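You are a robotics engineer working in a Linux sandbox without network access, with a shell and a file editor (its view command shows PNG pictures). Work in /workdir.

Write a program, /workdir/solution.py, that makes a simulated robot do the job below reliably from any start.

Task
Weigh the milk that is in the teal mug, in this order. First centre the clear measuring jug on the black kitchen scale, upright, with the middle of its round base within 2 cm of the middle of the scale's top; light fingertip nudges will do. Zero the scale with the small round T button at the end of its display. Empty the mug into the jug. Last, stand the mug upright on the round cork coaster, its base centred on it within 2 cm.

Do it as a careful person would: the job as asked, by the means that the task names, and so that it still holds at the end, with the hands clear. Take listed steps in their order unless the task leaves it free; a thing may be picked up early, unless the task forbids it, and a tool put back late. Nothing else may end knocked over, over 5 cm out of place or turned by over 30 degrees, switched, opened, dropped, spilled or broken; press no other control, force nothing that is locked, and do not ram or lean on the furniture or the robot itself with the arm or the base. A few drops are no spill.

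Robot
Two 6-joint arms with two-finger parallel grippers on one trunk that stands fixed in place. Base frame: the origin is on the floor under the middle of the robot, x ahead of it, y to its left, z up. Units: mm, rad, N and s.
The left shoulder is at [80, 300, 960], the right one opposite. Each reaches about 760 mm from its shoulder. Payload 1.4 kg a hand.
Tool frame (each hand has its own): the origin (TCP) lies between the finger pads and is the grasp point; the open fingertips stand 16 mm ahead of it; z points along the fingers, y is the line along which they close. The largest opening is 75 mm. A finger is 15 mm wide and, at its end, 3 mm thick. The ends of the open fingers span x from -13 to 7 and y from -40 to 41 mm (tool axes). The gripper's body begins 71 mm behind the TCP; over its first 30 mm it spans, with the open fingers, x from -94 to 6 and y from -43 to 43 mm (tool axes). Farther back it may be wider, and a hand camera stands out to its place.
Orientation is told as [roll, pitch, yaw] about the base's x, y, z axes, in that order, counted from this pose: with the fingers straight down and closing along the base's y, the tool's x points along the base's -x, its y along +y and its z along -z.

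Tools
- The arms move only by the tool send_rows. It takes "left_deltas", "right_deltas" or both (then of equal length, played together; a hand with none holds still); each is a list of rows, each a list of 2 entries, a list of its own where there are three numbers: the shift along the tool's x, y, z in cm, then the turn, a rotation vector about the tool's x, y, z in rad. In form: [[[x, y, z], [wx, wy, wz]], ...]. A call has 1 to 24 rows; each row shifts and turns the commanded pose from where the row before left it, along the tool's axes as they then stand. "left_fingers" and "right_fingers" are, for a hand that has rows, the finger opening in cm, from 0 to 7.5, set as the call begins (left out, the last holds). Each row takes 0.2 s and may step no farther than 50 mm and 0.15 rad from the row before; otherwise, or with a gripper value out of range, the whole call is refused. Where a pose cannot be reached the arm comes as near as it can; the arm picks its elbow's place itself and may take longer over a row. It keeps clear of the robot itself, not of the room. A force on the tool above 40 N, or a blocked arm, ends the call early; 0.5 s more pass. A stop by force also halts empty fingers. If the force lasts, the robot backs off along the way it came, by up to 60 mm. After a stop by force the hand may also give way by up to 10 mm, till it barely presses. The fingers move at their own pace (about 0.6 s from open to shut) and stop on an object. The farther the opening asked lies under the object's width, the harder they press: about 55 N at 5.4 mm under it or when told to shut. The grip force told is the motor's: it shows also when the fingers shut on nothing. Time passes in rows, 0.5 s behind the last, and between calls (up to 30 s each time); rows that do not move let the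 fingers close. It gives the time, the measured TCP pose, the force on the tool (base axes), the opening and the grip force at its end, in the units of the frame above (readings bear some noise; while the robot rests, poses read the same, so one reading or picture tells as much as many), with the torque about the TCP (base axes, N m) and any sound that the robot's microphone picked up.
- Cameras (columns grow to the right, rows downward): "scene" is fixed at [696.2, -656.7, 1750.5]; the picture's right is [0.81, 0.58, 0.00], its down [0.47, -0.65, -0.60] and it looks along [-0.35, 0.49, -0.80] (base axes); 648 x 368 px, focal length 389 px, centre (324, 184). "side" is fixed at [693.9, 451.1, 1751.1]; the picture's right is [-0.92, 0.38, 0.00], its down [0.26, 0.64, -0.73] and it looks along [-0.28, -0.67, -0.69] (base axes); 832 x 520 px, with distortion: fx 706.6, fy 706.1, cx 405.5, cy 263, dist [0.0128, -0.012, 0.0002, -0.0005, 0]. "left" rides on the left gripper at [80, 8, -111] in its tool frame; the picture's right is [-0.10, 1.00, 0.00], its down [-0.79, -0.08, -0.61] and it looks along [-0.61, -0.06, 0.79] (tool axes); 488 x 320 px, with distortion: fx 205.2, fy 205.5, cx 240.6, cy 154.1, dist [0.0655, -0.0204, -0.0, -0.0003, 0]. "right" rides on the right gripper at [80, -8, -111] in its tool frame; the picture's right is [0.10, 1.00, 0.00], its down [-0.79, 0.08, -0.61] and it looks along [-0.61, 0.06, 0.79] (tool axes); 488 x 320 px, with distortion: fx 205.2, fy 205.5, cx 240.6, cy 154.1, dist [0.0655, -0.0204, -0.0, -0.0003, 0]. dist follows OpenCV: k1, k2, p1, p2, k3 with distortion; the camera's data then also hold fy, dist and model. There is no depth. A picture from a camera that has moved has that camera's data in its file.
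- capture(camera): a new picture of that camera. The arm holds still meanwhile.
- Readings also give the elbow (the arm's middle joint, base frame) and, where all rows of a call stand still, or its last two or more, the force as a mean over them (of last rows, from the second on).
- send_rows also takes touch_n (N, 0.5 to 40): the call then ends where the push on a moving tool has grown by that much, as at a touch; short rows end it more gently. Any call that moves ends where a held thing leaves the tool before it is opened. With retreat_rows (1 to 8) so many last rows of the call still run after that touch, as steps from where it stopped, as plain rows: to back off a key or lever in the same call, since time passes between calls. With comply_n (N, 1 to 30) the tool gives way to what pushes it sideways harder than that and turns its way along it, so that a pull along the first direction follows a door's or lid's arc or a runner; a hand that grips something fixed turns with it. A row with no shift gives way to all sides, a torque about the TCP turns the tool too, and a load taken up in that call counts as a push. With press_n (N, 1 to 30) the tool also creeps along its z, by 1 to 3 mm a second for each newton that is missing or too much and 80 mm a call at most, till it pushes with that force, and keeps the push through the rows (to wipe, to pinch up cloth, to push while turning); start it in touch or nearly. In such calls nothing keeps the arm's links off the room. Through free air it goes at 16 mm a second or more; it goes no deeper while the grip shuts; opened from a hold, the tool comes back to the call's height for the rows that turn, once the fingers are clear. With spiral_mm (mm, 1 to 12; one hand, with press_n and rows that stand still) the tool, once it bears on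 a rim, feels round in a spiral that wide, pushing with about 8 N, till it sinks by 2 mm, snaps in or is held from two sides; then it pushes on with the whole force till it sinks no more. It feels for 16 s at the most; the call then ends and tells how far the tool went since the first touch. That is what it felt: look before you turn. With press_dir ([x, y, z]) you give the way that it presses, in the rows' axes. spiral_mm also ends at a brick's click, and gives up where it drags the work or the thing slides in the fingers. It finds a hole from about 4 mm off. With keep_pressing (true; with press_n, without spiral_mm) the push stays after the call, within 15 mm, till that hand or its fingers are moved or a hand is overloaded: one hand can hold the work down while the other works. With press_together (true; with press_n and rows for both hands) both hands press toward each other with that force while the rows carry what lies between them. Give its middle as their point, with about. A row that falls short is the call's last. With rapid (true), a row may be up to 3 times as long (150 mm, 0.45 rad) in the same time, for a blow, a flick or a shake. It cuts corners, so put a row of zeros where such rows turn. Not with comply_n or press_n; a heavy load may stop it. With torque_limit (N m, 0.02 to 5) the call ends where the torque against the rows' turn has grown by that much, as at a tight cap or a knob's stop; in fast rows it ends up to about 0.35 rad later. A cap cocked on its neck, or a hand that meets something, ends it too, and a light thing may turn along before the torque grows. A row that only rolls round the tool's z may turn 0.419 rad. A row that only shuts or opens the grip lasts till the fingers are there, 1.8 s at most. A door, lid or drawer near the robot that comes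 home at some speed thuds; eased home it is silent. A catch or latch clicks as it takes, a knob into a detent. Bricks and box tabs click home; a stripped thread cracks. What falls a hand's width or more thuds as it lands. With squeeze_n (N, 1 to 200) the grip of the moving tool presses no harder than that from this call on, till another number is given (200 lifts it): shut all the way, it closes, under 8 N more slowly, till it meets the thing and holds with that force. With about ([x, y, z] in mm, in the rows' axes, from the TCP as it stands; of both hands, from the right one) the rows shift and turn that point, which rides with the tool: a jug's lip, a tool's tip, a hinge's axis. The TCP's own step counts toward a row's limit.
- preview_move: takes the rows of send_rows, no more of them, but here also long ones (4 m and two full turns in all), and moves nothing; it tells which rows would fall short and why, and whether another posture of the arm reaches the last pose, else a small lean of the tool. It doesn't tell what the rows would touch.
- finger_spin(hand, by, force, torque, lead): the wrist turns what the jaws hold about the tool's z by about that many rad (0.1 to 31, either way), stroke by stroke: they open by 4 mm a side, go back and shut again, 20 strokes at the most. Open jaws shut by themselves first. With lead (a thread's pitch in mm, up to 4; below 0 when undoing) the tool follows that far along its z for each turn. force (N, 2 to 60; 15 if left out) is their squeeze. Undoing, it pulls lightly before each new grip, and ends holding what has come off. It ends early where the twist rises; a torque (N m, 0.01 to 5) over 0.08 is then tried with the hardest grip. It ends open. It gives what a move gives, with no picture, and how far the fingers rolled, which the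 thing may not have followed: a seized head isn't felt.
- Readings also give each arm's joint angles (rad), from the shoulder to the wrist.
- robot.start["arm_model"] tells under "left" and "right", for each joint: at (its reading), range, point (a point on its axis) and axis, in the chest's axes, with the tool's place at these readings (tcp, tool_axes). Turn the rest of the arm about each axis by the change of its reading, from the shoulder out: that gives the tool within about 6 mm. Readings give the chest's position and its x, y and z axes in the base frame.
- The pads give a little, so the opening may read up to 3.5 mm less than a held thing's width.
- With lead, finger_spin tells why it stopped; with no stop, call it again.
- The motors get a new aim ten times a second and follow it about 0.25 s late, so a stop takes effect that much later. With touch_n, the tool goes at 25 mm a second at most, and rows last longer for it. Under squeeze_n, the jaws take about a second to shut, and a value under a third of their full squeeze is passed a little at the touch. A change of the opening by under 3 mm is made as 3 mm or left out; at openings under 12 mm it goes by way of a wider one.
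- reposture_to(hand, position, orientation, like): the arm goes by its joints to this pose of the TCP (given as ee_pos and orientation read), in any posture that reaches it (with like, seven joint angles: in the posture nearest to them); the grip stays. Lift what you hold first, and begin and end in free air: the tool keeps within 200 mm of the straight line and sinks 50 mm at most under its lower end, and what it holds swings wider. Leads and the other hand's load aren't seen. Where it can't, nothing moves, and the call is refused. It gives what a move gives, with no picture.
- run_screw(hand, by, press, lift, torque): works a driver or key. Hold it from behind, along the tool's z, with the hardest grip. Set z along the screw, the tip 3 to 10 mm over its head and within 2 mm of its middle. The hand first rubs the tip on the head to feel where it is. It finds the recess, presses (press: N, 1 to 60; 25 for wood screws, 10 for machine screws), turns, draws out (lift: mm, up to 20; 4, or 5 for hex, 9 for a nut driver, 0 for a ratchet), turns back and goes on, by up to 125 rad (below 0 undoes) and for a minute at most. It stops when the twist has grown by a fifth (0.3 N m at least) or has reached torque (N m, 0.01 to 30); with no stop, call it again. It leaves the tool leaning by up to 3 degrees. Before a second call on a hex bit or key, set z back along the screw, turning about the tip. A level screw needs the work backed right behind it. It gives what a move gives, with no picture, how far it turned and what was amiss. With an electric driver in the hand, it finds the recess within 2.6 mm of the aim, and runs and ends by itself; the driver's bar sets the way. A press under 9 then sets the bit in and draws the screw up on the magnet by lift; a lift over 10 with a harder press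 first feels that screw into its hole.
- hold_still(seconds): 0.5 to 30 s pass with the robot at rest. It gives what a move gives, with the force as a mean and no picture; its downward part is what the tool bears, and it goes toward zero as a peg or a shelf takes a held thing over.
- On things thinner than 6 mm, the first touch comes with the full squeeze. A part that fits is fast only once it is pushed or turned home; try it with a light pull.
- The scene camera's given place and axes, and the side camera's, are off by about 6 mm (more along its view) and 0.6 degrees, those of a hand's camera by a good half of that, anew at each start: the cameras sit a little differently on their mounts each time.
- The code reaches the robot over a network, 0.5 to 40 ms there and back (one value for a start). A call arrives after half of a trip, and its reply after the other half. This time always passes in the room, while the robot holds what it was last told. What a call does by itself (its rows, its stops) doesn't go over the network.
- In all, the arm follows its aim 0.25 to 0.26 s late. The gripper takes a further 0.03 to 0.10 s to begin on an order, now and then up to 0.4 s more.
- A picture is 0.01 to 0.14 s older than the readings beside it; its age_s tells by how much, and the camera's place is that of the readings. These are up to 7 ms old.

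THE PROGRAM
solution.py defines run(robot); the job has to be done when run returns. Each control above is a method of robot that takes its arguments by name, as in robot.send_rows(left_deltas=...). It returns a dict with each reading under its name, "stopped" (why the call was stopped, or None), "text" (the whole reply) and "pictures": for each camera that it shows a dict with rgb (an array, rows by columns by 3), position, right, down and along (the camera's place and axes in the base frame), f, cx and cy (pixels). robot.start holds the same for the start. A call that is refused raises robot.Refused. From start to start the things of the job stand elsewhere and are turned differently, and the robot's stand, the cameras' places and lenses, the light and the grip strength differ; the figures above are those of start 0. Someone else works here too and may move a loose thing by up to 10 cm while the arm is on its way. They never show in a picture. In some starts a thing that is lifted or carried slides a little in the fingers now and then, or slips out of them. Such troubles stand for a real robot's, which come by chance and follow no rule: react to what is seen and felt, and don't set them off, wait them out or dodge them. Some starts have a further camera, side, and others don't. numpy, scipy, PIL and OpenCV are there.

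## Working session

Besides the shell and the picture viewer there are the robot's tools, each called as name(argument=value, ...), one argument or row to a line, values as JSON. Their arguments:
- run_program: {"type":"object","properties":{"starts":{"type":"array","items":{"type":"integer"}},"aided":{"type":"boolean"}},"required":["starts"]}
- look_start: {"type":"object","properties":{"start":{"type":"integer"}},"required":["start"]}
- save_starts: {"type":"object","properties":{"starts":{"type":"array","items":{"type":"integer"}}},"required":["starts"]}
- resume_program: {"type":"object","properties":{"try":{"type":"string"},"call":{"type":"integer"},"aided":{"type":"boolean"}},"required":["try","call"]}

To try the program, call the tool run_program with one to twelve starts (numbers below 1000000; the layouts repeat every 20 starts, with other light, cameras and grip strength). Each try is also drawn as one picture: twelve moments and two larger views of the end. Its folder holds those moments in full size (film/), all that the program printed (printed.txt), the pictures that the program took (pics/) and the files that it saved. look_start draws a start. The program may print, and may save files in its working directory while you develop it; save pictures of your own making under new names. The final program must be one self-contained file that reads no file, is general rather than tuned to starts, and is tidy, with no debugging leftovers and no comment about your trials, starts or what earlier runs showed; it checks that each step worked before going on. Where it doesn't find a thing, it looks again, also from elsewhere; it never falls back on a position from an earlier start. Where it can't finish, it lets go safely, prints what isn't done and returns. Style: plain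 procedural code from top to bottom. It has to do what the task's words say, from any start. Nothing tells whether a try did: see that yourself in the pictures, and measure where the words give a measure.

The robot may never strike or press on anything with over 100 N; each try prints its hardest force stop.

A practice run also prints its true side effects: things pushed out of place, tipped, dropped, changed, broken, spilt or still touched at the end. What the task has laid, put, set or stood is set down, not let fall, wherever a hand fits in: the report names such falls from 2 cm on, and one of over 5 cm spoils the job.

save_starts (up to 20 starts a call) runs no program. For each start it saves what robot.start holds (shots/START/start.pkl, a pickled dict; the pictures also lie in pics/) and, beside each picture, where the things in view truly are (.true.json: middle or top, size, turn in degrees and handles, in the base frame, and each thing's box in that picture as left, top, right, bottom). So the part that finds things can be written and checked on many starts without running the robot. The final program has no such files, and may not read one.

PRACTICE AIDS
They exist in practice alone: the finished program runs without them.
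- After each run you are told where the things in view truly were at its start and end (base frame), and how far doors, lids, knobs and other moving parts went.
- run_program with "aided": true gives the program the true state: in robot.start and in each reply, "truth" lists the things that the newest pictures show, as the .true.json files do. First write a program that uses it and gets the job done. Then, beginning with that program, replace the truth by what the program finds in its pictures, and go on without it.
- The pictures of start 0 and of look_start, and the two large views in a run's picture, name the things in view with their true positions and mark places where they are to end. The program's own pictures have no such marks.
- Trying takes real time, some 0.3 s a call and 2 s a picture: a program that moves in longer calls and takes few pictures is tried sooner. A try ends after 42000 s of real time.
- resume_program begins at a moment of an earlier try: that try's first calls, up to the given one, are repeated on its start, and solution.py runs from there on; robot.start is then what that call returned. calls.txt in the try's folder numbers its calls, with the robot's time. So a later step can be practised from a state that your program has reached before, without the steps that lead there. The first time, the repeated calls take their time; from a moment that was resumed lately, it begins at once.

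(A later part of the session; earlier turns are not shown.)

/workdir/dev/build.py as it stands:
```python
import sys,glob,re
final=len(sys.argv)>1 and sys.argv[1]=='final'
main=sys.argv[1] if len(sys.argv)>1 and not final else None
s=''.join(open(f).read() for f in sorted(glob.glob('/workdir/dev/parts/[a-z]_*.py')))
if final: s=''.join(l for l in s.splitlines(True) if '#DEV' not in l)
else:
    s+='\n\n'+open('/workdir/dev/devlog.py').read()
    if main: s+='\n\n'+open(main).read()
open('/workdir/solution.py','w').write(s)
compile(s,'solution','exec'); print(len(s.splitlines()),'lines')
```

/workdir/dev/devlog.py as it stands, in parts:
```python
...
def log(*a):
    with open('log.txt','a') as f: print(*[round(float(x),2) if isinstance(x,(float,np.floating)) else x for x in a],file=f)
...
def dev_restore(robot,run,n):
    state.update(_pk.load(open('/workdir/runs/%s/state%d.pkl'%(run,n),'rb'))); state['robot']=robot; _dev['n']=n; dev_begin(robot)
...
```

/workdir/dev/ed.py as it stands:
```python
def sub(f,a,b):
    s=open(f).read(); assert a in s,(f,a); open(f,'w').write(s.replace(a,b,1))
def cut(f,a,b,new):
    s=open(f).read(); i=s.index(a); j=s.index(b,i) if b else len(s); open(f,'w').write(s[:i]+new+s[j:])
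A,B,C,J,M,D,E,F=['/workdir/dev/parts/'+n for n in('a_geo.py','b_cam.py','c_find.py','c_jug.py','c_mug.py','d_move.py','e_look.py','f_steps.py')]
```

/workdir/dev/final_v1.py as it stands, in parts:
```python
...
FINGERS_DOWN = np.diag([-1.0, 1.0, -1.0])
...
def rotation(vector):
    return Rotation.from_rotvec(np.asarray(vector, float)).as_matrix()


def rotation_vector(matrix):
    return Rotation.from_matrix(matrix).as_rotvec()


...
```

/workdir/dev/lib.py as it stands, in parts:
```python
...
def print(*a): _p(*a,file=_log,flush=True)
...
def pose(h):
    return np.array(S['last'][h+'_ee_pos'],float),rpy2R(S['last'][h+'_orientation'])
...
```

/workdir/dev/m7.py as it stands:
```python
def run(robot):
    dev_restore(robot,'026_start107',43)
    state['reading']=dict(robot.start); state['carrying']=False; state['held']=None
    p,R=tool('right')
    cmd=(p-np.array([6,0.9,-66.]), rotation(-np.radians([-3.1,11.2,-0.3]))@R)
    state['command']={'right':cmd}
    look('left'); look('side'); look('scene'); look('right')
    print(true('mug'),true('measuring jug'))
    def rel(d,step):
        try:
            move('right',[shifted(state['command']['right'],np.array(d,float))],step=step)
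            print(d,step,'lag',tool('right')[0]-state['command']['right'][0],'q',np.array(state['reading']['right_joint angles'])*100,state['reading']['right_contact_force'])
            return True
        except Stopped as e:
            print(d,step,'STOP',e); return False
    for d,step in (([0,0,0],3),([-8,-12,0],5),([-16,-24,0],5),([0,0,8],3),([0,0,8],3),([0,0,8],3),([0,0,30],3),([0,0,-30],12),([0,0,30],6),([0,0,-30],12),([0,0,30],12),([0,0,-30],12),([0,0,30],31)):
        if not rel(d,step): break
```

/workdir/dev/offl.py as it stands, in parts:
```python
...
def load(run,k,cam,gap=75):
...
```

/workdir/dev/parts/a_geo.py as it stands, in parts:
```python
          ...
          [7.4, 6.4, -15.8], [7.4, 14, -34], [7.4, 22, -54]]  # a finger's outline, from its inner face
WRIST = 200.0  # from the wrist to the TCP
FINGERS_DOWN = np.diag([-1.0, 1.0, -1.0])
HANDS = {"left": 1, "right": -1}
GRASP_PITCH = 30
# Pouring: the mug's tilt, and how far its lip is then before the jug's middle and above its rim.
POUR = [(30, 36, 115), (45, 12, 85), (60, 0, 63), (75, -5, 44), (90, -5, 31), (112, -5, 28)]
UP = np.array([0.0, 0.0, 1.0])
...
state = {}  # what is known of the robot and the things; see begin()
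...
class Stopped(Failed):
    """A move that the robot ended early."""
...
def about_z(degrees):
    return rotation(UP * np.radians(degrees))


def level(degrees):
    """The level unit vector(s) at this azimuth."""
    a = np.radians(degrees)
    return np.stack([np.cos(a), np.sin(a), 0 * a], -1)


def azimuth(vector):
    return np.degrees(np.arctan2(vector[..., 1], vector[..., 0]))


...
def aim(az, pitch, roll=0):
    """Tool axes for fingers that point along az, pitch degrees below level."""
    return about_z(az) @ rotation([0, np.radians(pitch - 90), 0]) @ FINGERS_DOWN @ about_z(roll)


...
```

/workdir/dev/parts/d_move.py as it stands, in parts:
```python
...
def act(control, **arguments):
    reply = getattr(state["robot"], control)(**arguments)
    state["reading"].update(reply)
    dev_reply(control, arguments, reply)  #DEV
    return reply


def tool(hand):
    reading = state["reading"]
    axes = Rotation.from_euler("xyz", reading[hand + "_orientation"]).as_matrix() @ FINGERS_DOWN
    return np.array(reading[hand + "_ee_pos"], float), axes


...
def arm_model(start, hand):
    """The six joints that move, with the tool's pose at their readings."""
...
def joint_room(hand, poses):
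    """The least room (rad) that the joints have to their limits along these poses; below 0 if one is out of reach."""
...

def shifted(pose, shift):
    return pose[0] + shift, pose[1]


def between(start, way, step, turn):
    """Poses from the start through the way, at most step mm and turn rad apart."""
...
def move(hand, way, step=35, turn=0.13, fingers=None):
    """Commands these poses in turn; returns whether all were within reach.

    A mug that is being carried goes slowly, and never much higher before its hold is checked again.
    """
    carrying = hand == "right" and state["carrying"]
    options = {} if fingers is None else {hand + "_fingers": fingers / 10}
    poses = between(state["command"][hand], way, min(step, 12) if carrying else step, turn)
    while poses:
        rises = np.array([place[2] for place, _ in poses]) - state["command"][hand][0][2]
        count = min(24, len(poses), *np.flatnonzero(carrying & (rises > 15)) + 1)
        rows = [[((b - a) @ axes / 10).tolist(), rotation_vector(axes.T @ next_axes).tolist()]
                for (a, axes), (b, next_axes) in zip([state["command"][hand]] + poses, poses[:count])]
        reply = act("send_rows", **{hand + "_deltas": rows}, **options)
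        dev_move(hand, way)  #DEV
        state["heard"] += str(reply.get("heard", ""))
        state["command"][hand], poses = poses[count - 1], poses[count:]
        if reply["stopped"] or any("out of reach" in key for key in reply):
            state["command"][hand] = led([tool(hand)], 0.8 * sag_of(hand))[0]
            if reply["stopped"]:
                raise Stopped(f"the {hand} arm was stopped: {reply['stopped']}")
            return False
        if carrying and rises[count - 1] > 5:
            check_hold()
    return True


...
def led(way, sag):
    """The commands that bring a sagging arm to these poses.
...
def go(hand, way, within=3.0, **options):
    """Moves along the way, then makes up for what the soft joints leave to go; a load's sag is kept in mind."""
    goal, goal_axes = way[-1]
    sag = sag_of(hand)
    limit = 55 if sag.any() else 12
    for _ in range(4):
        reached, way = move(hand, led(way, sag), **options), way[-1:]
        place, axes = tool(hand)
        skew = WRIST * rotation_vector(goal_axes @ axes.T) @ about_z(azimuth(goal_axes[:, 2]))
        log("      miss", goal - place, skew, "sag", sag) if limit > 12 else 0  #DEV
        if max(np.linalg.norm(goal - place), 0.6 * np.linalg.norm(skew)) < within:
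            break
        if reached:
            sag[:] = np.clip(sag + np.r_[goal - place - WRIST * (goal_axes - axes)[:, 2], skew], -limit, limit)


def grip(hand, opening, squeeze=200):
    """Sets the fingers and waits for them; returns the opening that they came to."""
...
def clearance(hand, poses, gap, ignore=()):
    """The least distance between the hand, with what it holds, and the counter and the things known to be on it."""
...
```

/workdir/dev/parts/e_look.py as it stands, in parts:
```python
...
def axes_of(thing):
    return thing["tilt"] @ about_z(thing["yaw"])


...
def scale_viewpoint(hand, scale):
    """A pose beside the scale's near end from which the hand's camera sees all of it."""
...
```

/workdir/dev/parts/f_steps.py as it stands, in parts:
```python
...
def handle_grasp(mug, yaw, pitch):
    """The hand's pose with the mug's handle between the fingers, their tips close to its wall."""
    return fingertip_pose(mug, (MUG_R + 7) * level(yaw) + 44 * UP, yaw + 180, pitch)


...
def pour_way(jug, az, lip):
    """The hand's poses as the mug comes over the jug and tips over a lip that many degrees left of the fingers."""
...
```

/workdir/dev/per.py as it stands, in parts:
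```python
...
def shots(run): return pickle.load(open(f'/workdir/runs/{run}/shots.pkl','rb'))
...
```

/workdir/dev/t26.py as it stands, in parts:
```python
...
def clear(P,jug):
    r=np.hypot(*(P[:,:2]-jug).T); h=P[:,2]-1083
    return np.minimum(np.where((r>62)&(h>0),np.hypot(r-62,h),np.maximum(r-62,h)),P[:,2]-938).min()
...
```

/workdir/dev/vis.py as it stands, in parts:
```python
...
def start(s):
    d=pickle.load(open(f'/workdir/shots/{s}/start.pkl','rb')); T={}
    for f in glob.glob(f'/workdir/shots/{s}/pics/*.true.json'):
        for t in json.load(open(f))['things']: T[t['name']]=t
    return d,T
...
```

View /tmp/a.png

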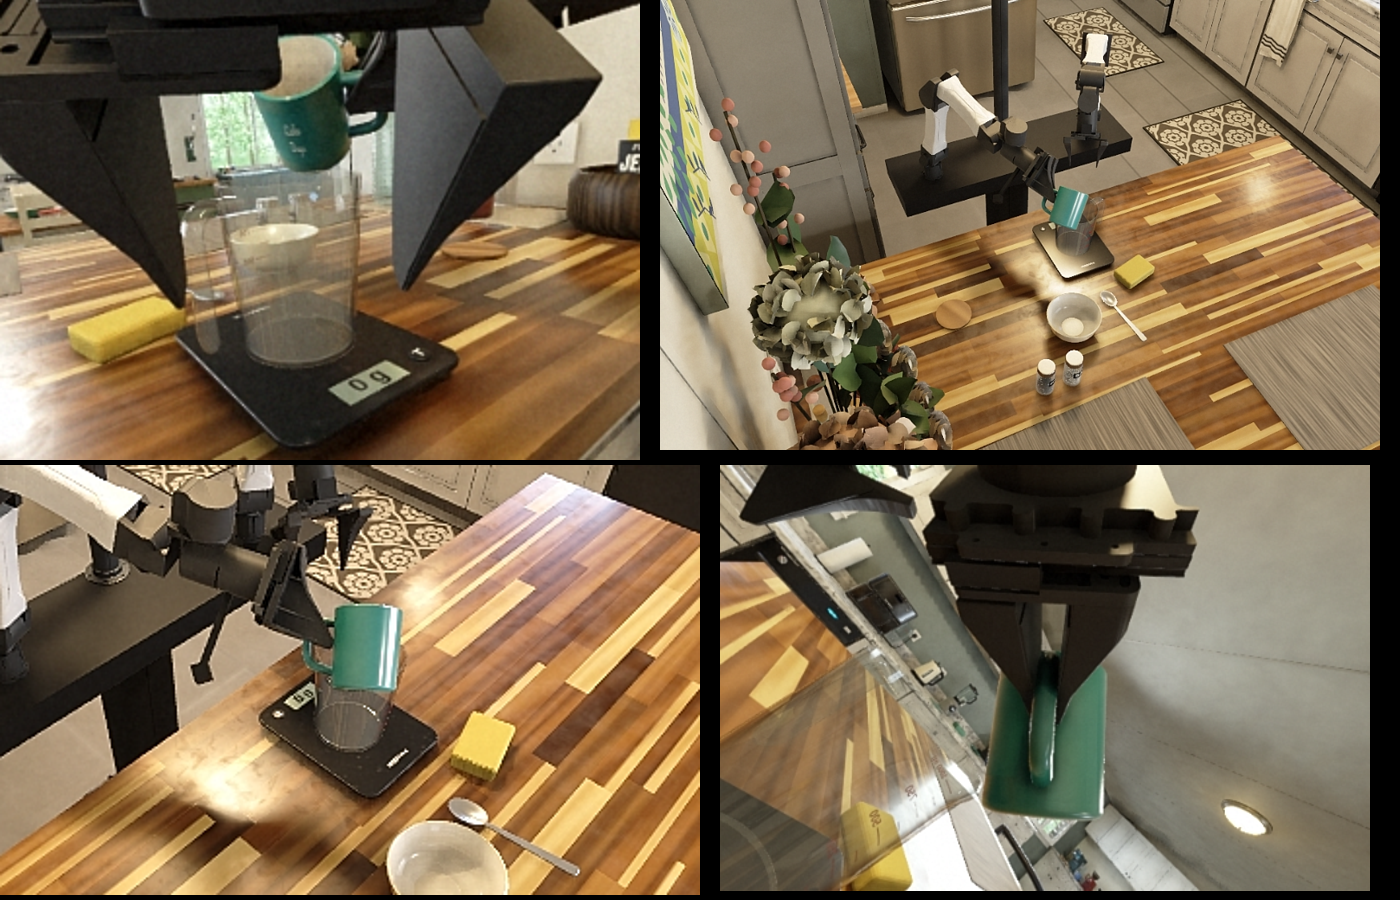

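```bash
cd /workdir/dev && cat > t71.py <<'E'
import pickle,glob,re,numpy as np
exec(open('final_v1.py').read())
np.set_printoptions(precision=3,suppress=True,linewidth=200)
def ik(model,place,axes,angles):
    for _ in range(60):
        turn, shift, points, directions = np.eye(3), np.zeros(3), [], []
        turns = rotation(model["axis"] * (angles - model["at"])[:, None])
        for point, axis, own in zip(model["point"], model["axis"], turns):
            points.append(turn @ point + shift); directions.append(turn @ axis)
            turn, shift = turn @ own, points[-1] - turn @ own @ point
        tcp = turn @ model["tcp"] + shift
        error = np.r_[place - tcp, 200 * rotation_vector(axes @ (turn @ model["axes"]).T)]
        slope = np.vstack([np.cross(directions, tcp - points).T, 200 * np.transpose(directions)])
        angles = angles+np.linalg.solve(slope.T @ slope + 25 * np.eye(6), slope.T @ error)
    return angles
def diff(model,r,e,a):
    q=np.array(r['right_joint angles'])[[0,1,3,4,5,6]]
    R=Rotation.from_euler('xyz',r['right_orientation']).as_matrix()@FINGERS_DOWN; p=np.array(r['right_ee_pos'])
    q0=ik(model,p,R,q)
    return q,q0-ik(model,p-e,rotation(-np.radians(a))@R,q)
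if __name__=='__main__':
    model=pickle.load(open('../runs/026_start107/state43.pkl','rb'))['arm']['right']
    r=pickle.load(open('../runs/031_start107/shots.pkl','rb'))[0]['read']
    print('blocked',*diff(model,r,np.array([6,.9,-66]),np.array([-3.1,11.2,-.3])))
    out=[]
    for run in sorted(glob.glob('../runs/018_*')+glob.glob('../runs/02[46]_*')):
        S=pickle.load(open(run+'/shots.pkl','rb')); last=None
        for l in open(run+'/log.txt'):
            m=re.match(r'\s*(\d+)\s+([\d.]+) r \[(.*?)\] e \[(.*?)\] \[(.*?)\]',l)
            if m: last=[m.group(1),np.array(m.group(4).split(),float),np.array(m.group(5).split(),float),None]
            m=re.match(r'\s*shot (\d+)',l)
            if m and last: last[3]=int(m.group(1))
            if 'miss' in l and last: pend=last; pend.append('end')
            if last and last[3] is not None and len(last)>4:
                q,d=diff(model,S[last[3]]['read'],last[1],last[2]); out.append((d,run[8:],last[0],last[1])); last=None
    for j in (1,2,3):
        print('joint',j)
        for o in sorted(out,key=lambda o:-abs(o[0][j]))[:4]: print('  ',*o)
E
python t71.py
```

```text
blocked [ 0.358  0.15   1.716 -0.222  1.506 -0.761] [-0.002  0.044  0.017  0.14   0.003  0.018]
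joint 1
   [ 0.008  0.055  0.003 -0.01  -0.001  0.027] 018_start62 257 [  4.8   5.7 -24.1]
   [-0.001  0.054  0.004  0.113  0.012  0.004] 024_start66 96 [ -3.4  -3.7 -51.6]
   [ 0.013  0.053  0.001 -0.014 -0.002  0.037] 018_start62 259 [  5.9   8.5 -20.5]
   [0.001 0.052 0.018 0.118 0.011 0.01 ] 024_start70 148 [ -5.2  -2.9 -56.9]
joint 2
   [-0.008 -0.039  0.077 -0.029  0.001  0.021] 018_start62 283 [ -6.   -3.7 -10.6]
   [-0.003  0.012  0.06   0.112 -0.007  0.014] 026_start106 108 [ -6.7  -2.8 -57.2]
   [ 0.    -0.035  0.055  0.021  0.012 -0.   ] 018_start62 467 [-11.6  -3.8 -13.3]
   [-0.     0.047  0.051  0.086 -0.013  0.001] 024_start70 95 [-17.5   2.9 -65.8]
joint 3
   [-0.005  0.044 -0.009  0.149 -0.011  0.014] 024_start66 104 [ -4.5  -2.5 -54.2]
   [ 0.     0.015 -0.005  0.141 -0.013  0.011] 026_start107 217 [ -9.   -0.1 -38. ]
   [-0.001  0.032  0.007  0.14  -0.006  0.016] 024_start70 156 [ -5.6  -1.4 -53.1]
   [-0.006  0.021  0.011  0.132 -0.009  0.018] 026_start107 109 [ -3.4  -2.4 -47.8]
```

```bash
cd /workdir/dev && python - <<'E'
s=open('t71.py').read()
ik=s[s.index('def ik('):s.index('def diff(')]
open('m7.py','w').write(ik+'''
def run(robot):
    np.set_printoptions(precision=3,suppress=True,linewidth=200)
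    dev_restore(robot,'026_start107',43)
    model=state['arm']['right']
    def err():
        q=np.array(state['reading']['right_joint angles'])[[0,1,3,4,5,6]]
        return ik(model,*tool('right'),q)-ik(model,*state['command']['right'],q)
    move('right',[(np.array([380,-300,1120.]),aim(0,40)),(np.array([400,-480,1080.]),aim(-15,40))],fingers=0)
    for x,pitch,rows in ((560,33,1),(560,33,4),(540,75,1)):
        go('right',[(np.array([x,-480,1020.]),aim(-15,pitch)),(np.array([x,-480,945.]),aim(-15,pitch))])
        hist=[]
        try:
            for i in range(40):
                move('right',[shifted(state['command']['right'],-4*UP)],step=4.01/rows)
                hist.append((np.linalg.norm(tool('right')[0]-state['command']['right'][0]).round(),np.degrees(np.linalg.norm(rotation_vector(tool('right')[1].T@state['command']['right'][1]))).round(1),err()[1:4],state['reading']['right_contact_force'][2]))
        except Stopped as e:
            print(x,pitch,rows,str(e)[25:80])
        for h in hist[-2:]: print('  ',*h)
        move('right',[shifted(tool('right'),60*UP)])
''')
E
python build.py m7.py
```

```text
1518 lines
```

resume_program(
  try="026_start107",
  call=43,
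)

```text
start 107: the program ran to its end; ended at 146 s after 88 calls; force stops 2, the hardest at 41 N; side effects: none; picture: runs/032_start107/film.png
truly, at the start (base frame, mm): measuring jug middle [638.0, -80.0, 1010.0], turned 90.0 degrees; kitchen scale middle [600.0, -50.0, 929.0], turned -90.0 degrees; kitchen scale tare button middle [514.0, -105.0, 939.0], slid to -0.0 (shut 0.0, open 2.0); mug middle [554.0, -281.0, 968.0], turned 90.0 degrees; coaster middle [688.0, -449.0, 923.0], turned -150.0 degrees; baking cabinet drawer middle [682.0, 385.0, 774.0], slid to 0.0 (shut 0.0, open 385.0); linen cabinet top drawer middle [682.0, -460.0, 774.0], slid to 0.0 (shut 0.0, open 385.0)
truly, at the end (base frame, mm): measuring jug middle [599.0, -36.0, 1010.0], turned 102.0 degrees; kitchen scale middle [600.0, -50.0, 929.0], turned -90.0 degrees; kitchen scale tare button middle [514.0, -105.0, 939.0], slid to -0.0 (shut 0.0, open 2.0); mug middle [554.0, -281.0, 968.0], turned 90.0 degrees; coaster middle [688.0, -449.0, 923.0], turned -150.0 degrees; jerky pouch middle [565.0, -705.0, 1020.0], turned -180.0 degrees; linen cabinet top drawer middle [682.0, -460.0, 774.0], slid to 0.0 (shut 0.0, open 385.0); mints pouch middle [550.0, -750.0, 1017.0], turned -180.0 degrees; wooden catch-all bowl middle [565.0, -750.0, 970.0], turned 90.0 degrees; trail mix pouch middle [585.0, -795.0, 1035.0], turned -180.0 degrees; sponge middle [760.0, 60.0, 934.0]; jar candle middle [860.0, -695.0, 973.0], turned -170.0 degrees; candle lid middle [860.0, -695.0, 1028.0], turned -170.0 degrees; bowl middle [850.0, -180.0, 951.0], turned 90.0 degrees
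truly, parts that move: kitchen scale tare button slides from 0 (shut) to 2 (open) mm: -0 at the start, -0 to -0 on the way, -0 at the end; baking cabinet drawer slides from 0 (shut) to 385 (open) mm: 0 at the start, 0 to 0 on the way, 0 at the end; linen cabinet top drawer slides from 0 (shut) to 385 (open) mm: 0 at the start, 0 to 0 on the way, 0 at the end; linen cabinet middle drawer slides from 0 (shut) to 385 (open) mm: 0 at the start, 0 to 0 on the way, 0 at the end
560 33 1 : stopped in row 1 (right hand): the force on the tool 
   75.0 3.2 [-0.144 -0.076  0.165] 33.6
   78.0 3.4 [-0.154 -0.077  0.173] 37.0
560 33 4 : stopped in row 4 (right hand): the force on the tool 
   76.0 6.5 [-0.118 -0.073  0.078] 33.3
   80.0 6.6 [-0.126 -0.076  0.089] 34.3
540 75 1 : stopped in row 1 (right hand): the arm was blocked (h
   95.0 1.1 [-0.228  0.049  0.161] 30.2
   98.0 1.2 [-0.234  0.045  0.169] 31.9
```

```bash
cd /workdir/dev && python - <<'E'
s=open('t71.py').read()
ik=s[s.index('def ik('):s.index('def diff(')]
open('m7.py','w').write(ik+'''
def run(robot):
    np.set_printoptions(precision=3,suppress=True,linewidth=200)
    dev_restore(robot,'026_start107',43)
    state['reading']=dict(robot.start); state['carrying']=False; state['held']=None
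    model=state['arm']['right']
    p,R=tool('right')
    state['command']={'right':(p-np.array([-3.4,-2.4,-47.8]), rotation(-np.radians([-1.9,9.4,0]))@R)}
    def err():
        q=np.array(state['reading']['right_joint angles'])[[0,1,3,4,5,6]]
        return ik(model,*tool('right'),q)-ik(model,*state['command']['right'],q)
    c0=shifted(state['command']['right'],np.array([-30,-150,0.]))
    move('right',[c0],step=15)
    rng=np.random.default_rng(1); out=[]
    for i in range(70):
        goal=(c0[0]+rng.uniform(-1,1,3)*[50,20,25], rotation(rng.uniform(-1,1,3)*[.08,.12,.05])@c0[1])
        try:
            move('right',[goal],step=15,turn=.06)
        except Stopped as e:
            out.append(('MOVE',str(e))); break
        before=tool('right'); c=state['command']['right']
        row=[np.linalg.norm(before[0]-c[0]).round(),np.degrees(np.linalg.norm(rotation_vector(before[1].T@c[1]))).round(1),err(),state['reading']['right_wrist_torque']]
        try: move('right',[c]); out.append(['ok']+row)
        except Stopped as e:
            out.append(['BLOCK']+row); state['command']['right']=before
    _pk.dump(out,open('out.pkl','wb'))
    print(len(out),[o[0] for o in out].count('BLOCK'),out[-1])
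''')
E
python build.py m7.py
```

```text
1525 lines
```

resume_program(
  try="026_start107",
  call=109,
)

```text
start 107: the program ran to its end; ended at 260 s after 141 calls; force stops 0; side effects: lake mug is still touched; picture: runs/033_start107/film.png
truly, at the start (base frame, mm): measuring jug middle [638.0, -80.0, 1010.0], turned 90.0 degrees; kitchen scale middle [600.0, -50.0, 929.0], turned -90.0 degrees; kitchen scale tare button middle [514.0, -105.0, 939.0], slid to -0.0 (shut 0.0, open 2.0); mug middle [554.0, -281.0, 968.0], turned 90.0 degrees; coaster middle [688.0, -449.0, 923.0], turned -150.0 degrees; baking cabinet drawer middle [682.0, 385.0, 774.0], slid to 0.0 (shut 0.0, open 385.0); linen cabinet top drawer middle [682.0, -460.0, 774.0], slid to 0.0 (shut 0.0, open 385.0)
truly, at the end (base frame, mm): measuring jug middle [599.0, -36.0, 1010.0], turned 102.0 degrees; kitchen scale middle [600.0, -50.0, 929.0], turned -90.0 degrees; kitchen scale tare button middle [514.0, -105.0, 939.0], slid to -0.0 (shut 0.0, open 2.0); mug middle [549.0, -296.0, 1197.0], turned -159.0 degrees; coaster middle [688.0, -449.0, 923.0], turned -150.0 degrees; sponge middle [760.0, 60.0, 934.0]; bowl middle [850.0, -180.0, 951.0], turned 90.0 degrees
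truly, parts that move: kitchen scale tare button slides from 0 (shut) to 2 (open) mm: -0 at the start, -0 to -0 on the way, -0 at the end; baking cabinet drawer slides from 0 (shut) to 385 (open) mm: 0 at the start, 0 to 0 on the way, 0 at the end; linen cabinet top drawer slides from 0 (shut) to 385 (open) mm: 0 at the start, 0 to 0 on the way, 0 at the end
70 0 ['ok', np.float64(43.0), np.float64(7.9), array([0.002, 0.038, 0.021, 0.077, 0.013, 0.   ]), [-0.11, 0.08, -0.05]]
```

```bash
cd /workdir && python - <<'E'
import pickle,glob,numpy as np
np.set_printoptions(precision=3,suppress=True,linewidth=200)
o=pickle.load(open(sorted(glob.glob('runs/03*_start107/out.pkl'))[-1],'rb'))
o=[x for x in o if x[0]!='MOVE']
for x in sorted(o,key=lambda x:-x[2])[:26]: print(*x[:4])
print('blocked',sum(x[0]=='BLOCK' for x in o),len(o))
E
```

```text
ok 59.0 11.1 [-0.002  0.051  0.012  0.122  0.009  0.016]
ok 60.0 11.1 [-0.008  0.044  0.021  0.122 -0.01   0.016]
ok 57.0 11.0 [0.    0.051 0.005 0.129 0.001 0.016]
ok 57.0 11.0 [-0.002  0.045  0.018  0.123  0.002  0.015]
ok 59.0 10.9 [-0.002  0.048  0.016  0.123 -0.003  0.006]
ok 58.0 10.9 [0.    0.044 0.018 0.119 0.004 0.015]
ok 59.0 10.7 [-0.003  0.044  0.023  0.113  0.008  0.011]
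ok 52.0 10.7 [-0.005  0.041  0.01   0.129 -0.003  0.013]
ok 57.0 10.5 [-0.003  0.027  0.035  0.117 -0.003  0.008]
ok 54.0 10.5 [0.    0.043 0.023 0.11  0.013 0.014]
ok 59.0 10.5 [0.    0.039 0.043 0.092 0.006 0.018]
ok 59.0 10.5 [-0.002  0.039  0.044  0.093 -0.006  0.015]
ok 54.0 10.4 [0.002 0.041 0.014 0.125 0.006 0.003]
ok 62.0 10.4 [-0.003  0.045  0.04   0.097 -0.002 -0.   ]
ok 58.0 10.4 [0.005 0.024 0.043 0.112 0.015 0.005]
ok 51.0 10.4 [-0.     0.038  0.016  0.124  0.011  0.005]
ok 59.0 10.4 [-0.002  0.042  0.024  0.111 -0.002  0.008]
ok 61.0 10.4 [-0.004  0.04   0.049  0.087 -0.003  0.013]
ok 54.0 10.3 [-0.004  0.042  0.021  0.113  0.001  0.007]
ok 63.0 10.3 [-0.001  0.041  0.053  0.083  0.005  0.004]
ok 53.0 10.3 [-0.007  0.044  0.014  0.118 -0.005  0.007]
ok 52.0 10.3 [0.001 0.038 0.015 0.121 0.    0.015]
ok 53.0 10.2 [-0.001  0.048  0.007  0.125  0.002 -0.001]
ok 56.0 10.2 [-0.004  0.044  0.02   0.111 -0.002  0.006]
ok 51.0 10.1 [-0.     0.041  0.011  0.125  0.008  0.   ]
ok 54.0 10.1 [0.002 0.014 0.044 0.117 0.01  0.001]
blocked 0 70
```

```bash
cd /workdir/dev && python - <<'E'
s=open('m7.py').read()
s=s.replace("goal=(c0[0]+rng.uniform(-1,1,3)*[50,20,25], rotation(rng.uniform(-1,1,3)*[.08,.12,.05])@c0[1])",
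"goal=(c0[0]+[50,0,-20]+rng.uniform(-1,1,3)*[60,20,25], rotation(rng.uniform(-1,1,3)*[.05,.1,.05]+[0,-.1,0])@c0[1])\n        pre=(goal[0]+[-15*rng.uniform(-1,1),0,-45],rotation([0,.2,0])@goal[1])")
s=s.replace("move('right',[goal],step=15,turn=.06)","move('right',[pre,goal],step=15,turn=.06)").replace("range(70)","range(50)")
s=s.replace("out.append(('MOVE',str(e))); break","out.append(('MOVE',str(e),i)); state['command']['right']=(tool('right')[0]+50*UP,rotation(about_z(25)@[0,-.16,0])@tool('right')[1]); continue")
open('m7.py','w').write(s)
E
python build.py m7.py
```

```text
1526 lines
```

resume_program(
  try="026_start107",
  call=109,
)

```text
start 107: the program ran to its end; ended at 276 s after 96 calls; force stops 0; side effects: lake mug is still touched; picture: runs/034_start107/film.png
truly, at the start (base frame, mm): measuring jug middle [638.0, -80.0, 1010.0], turned 90.0 degrees; kitchen scale middle [600.0, -50.0, 929.0], turned -90.0 degrees; kitchen scale tare button middle [514.0, -105.0, 939.0], slid to -0.0 (shut 0.0, open 2.0); mug middle [554.0, -281.0, 968.0], turned 90.0 degrees; coaster middle [688.0, -449.0, 923.0], turned -150.0 degrees; baking cabinet drawer middle [682.0, 385.0, 774.0], slid to 0.0 (shut 0.0, open 385.0); linen cabinet top drawer middle [682.0, -460.0, 774.0], slid to 0.0 (shut 0.0, open 385.0)
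truly, at the end (base frame, mm): measuring jug middle [599.0, -36.0, 1010.0], turned 102.0 degrees; kitchen scale middle [600.0, -50.0, 929.0], turned -90.0 degrees; kitchen scale tare button middle [514.0, -105.0, 939.0], slid to -0.0 (shut 0.0, open 2.0); mug middle [615.0, -282.0, 1134.0], turned -157.0 degrees; coaster middle [688.0, -449.0, 923.0], turned -150.0 degrees; bowl middle [850.0, -180.0, 951.0], turned 90.0 degrees; sponge middle [760.0, 60.0, 934.0]; pepper jar cap middle [975.0, -320.0, 1008.0], turned 150.0 degrees; linen cabinet top drawer middle [682.0, -460.0, 774.0], slid to 0.0 (shut 0.0, open 385.0); salt jar cap middle [980.0, -250.0, 1008.0], turned 130.0 degrees; spoon middle [871.0, -40.0, 923.0], turned 98.0 degrees; jerky pouch middle [565.0, -705.0, 1020.0], turned -180.0 degrees; pepper jar middle [975.0, -320.0, 966.0], turned 150.0 degrees; salt jar middle [980.0, -250.0, 966.0], turned 130.0 degrees
truly, parts that move: kitchen scale tare button slides from 0 (shut) to 2 (open) mm: -0 at the start, -0 to -0 on the way, -0 at the end; baking cabinet drawer slides from 0 (shut) to 385 (open) mm: 0 at the start, 0 to 0 on the way, 0 at the end; linen cabinet top drawer slides from 0 (shut) to 385 (open) mm: 0 at the start, 0 to 0 on the way, 0 at the end
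50 1 ['ok', np.float64(67.0), np.float64(11.4), array([ 0.019,  0.057,  0.014,  0.145,  0.031, -0.085]), [-0.05, 0.29, -0.02]]
```

```bash
cd /workdir && python - <<'E'
import pickle,glob,numpy as np
np.set_printoptions(precision=3,suppress=True,linewidth=200)
o=pickle.load(open(sorted(glob.glob('runs/03*_start107/out.pkl'))[-1],'rb'))
for i,x in enumerate(o[:32]): print(i,*x[:4])
print('blocked',sum(x[0]=='BLOCK' for x in o),len(o))
E
```

```text
0 MOVE the right arm was stopped: stopped in row 11 (right hand): the arm was blocked; the commanded pose is now the measured one 0
1 ok 65.0 11.1 [ 0.017  0.064 -0.002  0.15   0.026 -0.078]
2 ok 66.0 11.3 [ 0.025  0.06   0.001  0.155  0.032 -0.079]
3 ok 63.0 10.5 [ 0.033  0.063 -0.002  0.141  0.052 -0.078]
4 ok 63.0 10.9 [ 0.025  0.065 -0.     0.142  0.043 -0.074]
5 ok 61.0 10.6 [ 0.021  0.04  -0.001  0.171  0.023 -0.085]
6 ok 67.0 11.2 [ 0.029  0.07  -0.017  0.166  0.048 -0.081]
7 ok 68.0 11.3 [ 0.022  0.084 -0.033  0.159  0.038 -0.073]
8 MOVE the right arm was stopped: stopped in row 7 (right hand): the arm was blocked; the commanded pose is now the measured one 8
9 MOVE the right arm was stopped: stopped in row 7 (right hand): the arm was blocked; the commanded pose is now the measured one 9
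10 ok 69.0 11.4 [ 0.031  0.068  0.013  0.133  0.04  -0.075]
11 BLOCK 83.0 12.7 [ 0.017  0.089 -0.017  0.172  0.025 -0.077]
12 MOVE the right arm was stopped: stopped in row 8 (right hand): the arm was blocked; the commanded pose is now the measured one 12
13 ok 69.0 11.4 [ 0.009  0.061  0.021  0.135  0.029 -0.086]
14 ok 67.0 11.3 [ 0.02   0.047  0.027  0.141  0.043 -0.083]
15 ok 69.0 11.4 [ 0.012  0.068  0.003  0.149  0.015 -0.09 ]
16 ok 69.0 11.6 [ 0.02   0.06   0.012  0.147  0.036 -0.085]
17 ok 73.0 11.7 [ 0.022  0.069  0.007  0.15   0.029 -0.09 ]
18 ok 62.0 10.3 [ 0.014  0.049  0.016  0.141  0.025 -0.091]
19 ok 75.0 11.8 [ 0.017  0.063  0.02   0.144  0.038 -0.087]
20 ok 65.0 11.3 [ 0.016  0.057  0.008  0.157  0.032 -0.096]
21 ok 69.0 11.6 [ 0.006  0.042  0.021  0.16   0.017 -0.089]
22 ok 69.0 11.4 [ 0.016  0.059  0.015  0.151  0.024 -0.09 ]
23 ok 68.0 11.5 [ 0.01   0.042  0.018  0.158  0.022 -0.09 ]
24 ok 70.0 11.7 [ 0.02   0.065  0.017  0.137  0.039 -0.082]
25 ok 70.0 11.2 [ 0.015  0.072 -0.009  0.165  0.025 -0.097]
26 ok 70.0 11.7 [ 0.013  0.068  0.019  0.129  0.037 -0.081]
27 ok 76.0 12.3 [ 0.018  0.073  0.01   0.143  0.037 -0.083]
28 ok 70.0 11.3 [ 0.012  0.057  0.023  0.137  0.027 -0.088]
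29 ok 72.0 11.9 [ 0.012  0.064  0.001  0.164  0.025 -0.091]
30 ok 69.0 11.8 [ 0.018  0.059  0.02   0.145  0.039 -0.088]
31 ok 65.0 11.3 [ 0.022  0.061  0.012  0.137  0.044 -0.079]
blocked 1 50
```

```bash
cd /workdir/dev && python - <<'E'
s=open('t71.py').read()
ik=s[s.index('def ik('):s.index('def diff(')]
open('m7.py','w').write(ik+'''
def run(robot):
    np.set_printoptions(precision=3,suppress=True,linewidth=200)
    dev_restore(robot,'026_start107',43)
    state['reading']=dict(robot.start); state['carrying']=False; state['held']=None
    model=state['arm']['right']
    p,R=tool('right')
    state['command']={'right':(p-np.array([-3.4,-2.4,-47.8]), rotation(-np.radians([-1.9,9.4,0]))@R)}
    c0=shifted(state['command']['right'],np.array([-30,-150,0.]))
    move('right',[c0],step=15)
    goal=(c0[0]+[70,0,-10],rotation([0,-.15,0])@c0[1]); pre=(goal[0]+[0,0,-45],rotation([0,.2,0])@goal[1])
    extra={}; send=robot.send_rows
    class R2:
        def send_rows(self,**k): return send(**k,**extra)
        def __getattr__(self,n): return getattr(robot,n)
    state['robot']=R2()
    def lag(): 
        b=tool('right'); c=state['command']['right']
        return np.linalg.norm(b[0]-c[0]).round(),np.degrees(np.linalg.norm(rotation_vector(b[1].T@c[1]))).round(1)
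    for opt in ({},{'rapid':True},{'touch_n':40},{'torque_limit':5},{}):
        extra.clear()
        r=act('reposture_to',hand='right',position=pre[0].tolist(),orientation=Rotation.from_matrix(pre[1]@FINGERS_DOWN).as_euler('xyz').tolist(),like=state['reading']['right_joint angles'])
        state['command']['right']=pre; o=[opt,r['stopped'],*lag()]
        extra.update(opt)
        try:
            for s in np.arange(1,7)/4:
                move('right',[(pre[0]+s*(goal[0]-pre[0]),rotation([0,-.2*s,0])@pre[1])],step=6); o+=['|',*lag()]
                move('right',[state['command']['right']])
        except Stopped as e: o.append('BLOCK')
        print(*o)
''')
E
python build.py m7.py
```

```text
1528 lines
```

resume_program(
  try="026_start107",
  call=109,
)

```text
start 107: the program ran to its end; ended at 154 s after 41 calls; force stops 0; side effects: lake mug is still touched; picture: runs/035_start107/film.png
truly, at the start (base frame, mm): measuring jug middle [638.0, -80.0, 1010.0], turned 90.0 degrees; kitchen scale middle [600.0, -50.0, 929.0], turned -90.0 degrees; kitchen scale tare button middle [514.0, -105.0, 939.0], slid to -0.0 (shut 0.0, open 2.0); mug middle [554.0, -281.0, 968.0], turned 90.0 degrees; coaster middle [688.0, -449.0, 923.0], turned -150.0 degrees; baking cabinet drawer middle [682.0, 385.0, 774.0], slid to 0.0 (shut 0.0, open 385.0); linen cabinet top drawer middle [682.0, -460.0, 774.0], slid to 0.0 (shut 0.0, open 385.0)
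truly, at the end (base frame, mm): measuring jug middle [599.0, -36.0, 1010.0], turned 102.0 degrees; kitchen scale middle [600.0, -50.0, 929.0], turned -90.0 degrees; kitchen scale tare button middle [514.0, -105.0, 939.0], slid to -0.0 (shut 0.0, open 2.0); mug middle [656.0, -280.0, 1093.0], turned -150.0 degrees; coaster middle [688.0, -449.0, 923.0], turned -150.0 degrees; bowl middle [850.0, -180.0, 951.0], turned 90.0 degrees; sponge middle [760.0, 60.0, 934.0]; pepper jar cap middle [975.0, -320.0, 1008.0], turned 150.0 degrees; salt jar cap middle [980.0, -250.0, 1008.0], turned 130.0 degrees; linen cabinet top drawer middle [682.0, -460.0, 774.0], slid to 0.0 (shut 0.0, open 385.0); spoon middle [871.0, -40.0, 923.0], turned 98.0 degrees; pepper jar middle [975.0, -320.0, 966.0], turned 150.0 degrees; salt jar middle [980.0, -250.0, 966.0], turned 130.0 degrees; jerky pouch middle [565.0, -705.0, 1020.0], turned -180.0 degrees
truly, parts that move: kitchen scale tare button slides from 0 (shut) to 2 (open) mm: -0 at the start, -0 to -0 on the way, -0 at the end; baking cabinet drawer slides from 0 (shut) to 385 (open) mm: 0 at the start, 0 to 0 on the way, 0 at the end; linen cabinet top drawer slides from 0 (shut) to 385 (open) mm: 0 at the start, 0 to 0 on the way, 0 at the end
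{} None 62.0 11.2 | 61.0 11.0 | 62.0 11.0 | 64.0 11.4 BLOCK
{'rapid': True} None 62.0 10.7 | 63.0 11.2 | 63.0 11.1 | 65.0 11.5 BLOCK
{'touch_n': 40} None 61.0 10.7 | 62.0 10.7 | 62.0 11.0 | 64.0 11.4 BLOCK
{'torque_limit': 5} None 62.0 10.7 | 63.0 10.9 | 64.0 11.5 | 66.0 11.4 | 66.0 11.5 | 65.0 11.0 BLOCK
{} None 60.0 10.4 | 60.0 10.7 | 63.0 10.9 BLOCK
```

```bash
cd /workdir/dev && cat > /tmp/e.py <<'E'
from ed import *
sub(A,'''WRIST = 200.0  # from the wrist to the TCP
''','''WRIST = 200.0  # from the wrist to the TCP
KNUCKLE, WRIST_LINK = np.array([-44.0, 0.0, -166.3]), 74.0  # where the last two axes meet, and on to the forearm
SHOULDER_OFFSET = np.array([20.0, 40.9])  # out and up, from the first joint to the second
LONGEST_SPAN = 513.0  # of upper arm and forearm, with the elbow still a little bent
''')
sub(D,'''def shifted(pose, shift):''','''def forearm_end(hand, pose):
    """The level way in which the arm points at this pose, and the vector from the shoulder to the forearm's end."""
    knuckle = pose[0] + pose[1] @ KNUCKLE - state["arm"][hand]["point"][0]
    plane = np.array([level(azimuth(knuckle)), UP])
    link = plane @ pose[1][:, 2]
    return plane[0], (plane @ knuckle - WRIST_LINK * link / np.linalg.norm(link) - SHOULDER_OFFSET) @ plane


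def within_reach(hand, pose):
    """The pose, drawn in where it would stretch the arm: an elbow that has gone straight does not bend again."""
    span = forearm_end(hand, pose)[1]
    return shifted(pose, span * min(0, LONGEST_SPAN / np.linalg.norm(span) - 1))


def shifted(pose, shift):''')
sub(D,'''    poses = between(state["command"][hand], way, min(step, 12) if carrying else step, turn)
''','''    poses = between(state["command"][hand], way, min(step, 12) if carrying else step, turn)
    poses = [within_reach(hand, pose) for pose in poses]
''')
sub(D,'''            sag[:] = np.clip(sag + np.r_[goal - place - WRIST * (goal_axes - axes)[:, 2], skew], -limit, limit)
''','''            sag[:] = np.clip(sag + np.r_[goal - place - WRIST * (goal_axes - axes)[:, 2], skew], -limit, limit)
    if np.linalg.norm(goal - place) > 50:
        raise Stopped(f"the {hand} hand has not come to its goal")
''')
E
PYTHONPATH=. python /tmp/e.py; head -20 per.py; cat > t72.py <<'E'
from per import *
import pickle,glob
def log(*a): pass
I=np.eye(3)
# span check against recorded joint angles
st=pickle.load(open('../runs/026_start106/state10.pkl','rb')); state['arm']=st['arm']; E=[]
for s in pickle.load(open('../runs/026_start106/shots.pkl','rb')):
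    state['reading']=s['read']; q=s['read']['right_joint angles'][3]
    E.append(np.linalg.norm(forearm_end('right',tool('right'))[1])-np.sqrt(264**2+252.3**2+2*264*252.3*np.cos(q-.240)))
print('span err',np.min(E),np.max(E))
def lever(pose):
    out,span=forearm_end('right',pose)
    return (pose[0]+pose[1]@(state['held'][0]+state['held'][1]@(40*UP))-state['arm']['right']['point'][0]-span)@out-20
seen=set()
for s in range(20):
    d,T=start(s); state.update(arm={h:arm_model(d,h) for h in HANDS},sag=np.array([-8,0,17.,0,-31,0]),held=None,things={})
    sc=np.r_[T['kitchen scale']['centre'][:2],920]
    if tuple(sc) in seen: continue
    seen.add(tuple(sc))
    th=state['things']; th['scale']=dict(origin=sc,tilt=I,yaw=0); th['jug']=dict(origin=sc+18*UP,tilt=I,yaw=97)
    L=scale_viewpoint('left',th['scale']); th['left hand']=dict(origin=(L[0]-75*L[1][:,2])*[1,1,0]+920*UP)
    mug=dict(origin=np.array([550,-300,920.]),tilt=I,yaw=170)
    for hp in (30,18):
        g=handle_grasp(mug,170,hp); state['held']=(mug['origin']-g[0])@g[1],g[1].T@axes_of(mug)
        o=[]
        for lip in (45,60,75,90):
            best=None
            for az in range(-10,81,10):
                way=pour_way(th['jug']['origin'],az,lip); poses=between(way[0],way,50,.3); c=clearance('right',poses,10)
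                if c<3: continue
                sag=1.25*state['sag']; room=joint_room('right',led(poses,sag)+led(poses[::-1],.55*sag))
                if room>.03:
                    lv=max(lever(p) for p in way[1:4]); x=(min(room,.2)+min(c,25)/100-lv/1000,az,int(c),round(room,2),int(lv))
                    best=max(best,x) if best else x
            o.append((lip,)+tuple(float(v) for v in best[1:]) if best else '-')
        print(s,sc[:2],hp,*o,flush=True)
E
python build.py; OMP_NUM_THREADS=1 python t72.py
```

```text
import glob
for _f in sorted(glob.glob('/workdir/dev/parts/[a-f]_*.py')): exec(compile(open(_f).read(),_f,'exec'))
import pickle
from vis import save, start, rpy2R
np.set_printoptions(precision=1,suppress=True,linewidth=190)
def shots(run): return pickle.load(open(f'/workdir/runs/{run}/shots.pkl','rb'))
def draw(im,view,pieces,col=(0,255,0),k=1,ok=None):
    e=project(view,pieces)
    for i,(a,b) in enumerate(e):
        m=((a+b)/2+.5)*k-.5
        if abs(m).max()<5000: cv2.circle(im,tuple(int(v*8) for v in m),8,col if ok is None or ok[i] else (255,0,255),-1,cv2.LINE_AA,3)
def big(p,k=2,g=0.75): return cv2.resize((255*(p['rgb']/255.)**g).astype(np.uint8),None,fx=k,fy=k,interpolation=cv2.INTER_CUBIC)
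def toolpose(p):
    h=p['cam']; return np.array(p['read'][h+'_ee_pos'],float),rpy2R(p['read'][h+'_orientation']),p['read'][h+'_finger_gap']
_cal={}
def hv(p,key=None):
    "calibrated view of a recorded picture"
    v=make_view(p)
    if p.get('cam') in('left','right'):
        P,R,g=toolpose(p); t=reframe(v,P,R); k=(key,p['cam'])
1504 lines
span err -0.3773465513945098 0.33091248623577485
0 [500. -50.] 30 - - - (90, 60.0, 22.0, 0.17, 285.0)
0 [500. -50.] 18 - - (75, 70.0, 22.0, 0.04, 260.0) (90, 70.0, 22.0, 0.19, 255.0)
3 [ 550. -100.] 30 - - - (90, 50.0, 22.0, 0.14, 286.0)
3 [ 550. -100.] 18 - - (75, 60.0, 22.0, 0.04, 266.0) (90, 60.0, 22.0, 0.26, 266.0)
5 [ 500. -150.] 30 - - - (90, 50.0, 22.0, 0.18, 284.0)
5 [ 500. -150.] 18 - - - (90, 50.0, 22.0, 0.22, 277.0)
6 [650.   0.] 30 - - - -
6 [650.   0.] 18 - - - (90, 50.0, 22.0, 0.15, 296.0)
7 [600. -50.] 30 - - - (90, 50.0, 22.0, 0.12, 286.0)
7 [600. -50.] 18 - - (75, 60.0, 22.0, 0.03, 272.0) (90, 60.0, 22.0, 0.23, 277.0)
8 [500.   0.] 30 - - - (90, 70.0, 22.0, 0.21, 281.0)
8 [500.   0.] 18 - (60, 70.0, 17.0, 0.04, 242.0) (75, 70.0, 22.0, 0.03, 269.0) (90, 70.0, 22.0, 0.25, 271.0)
18 [550. -50.] 30 - - - (90, 60.0, 22.0, 0.19, 284.0)
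18 [550. -50.] 18 - - (75, 70.0, 22.0, 0.04, 257.0) (90, 70.0, 22.0, 0.21, 252.0)
```

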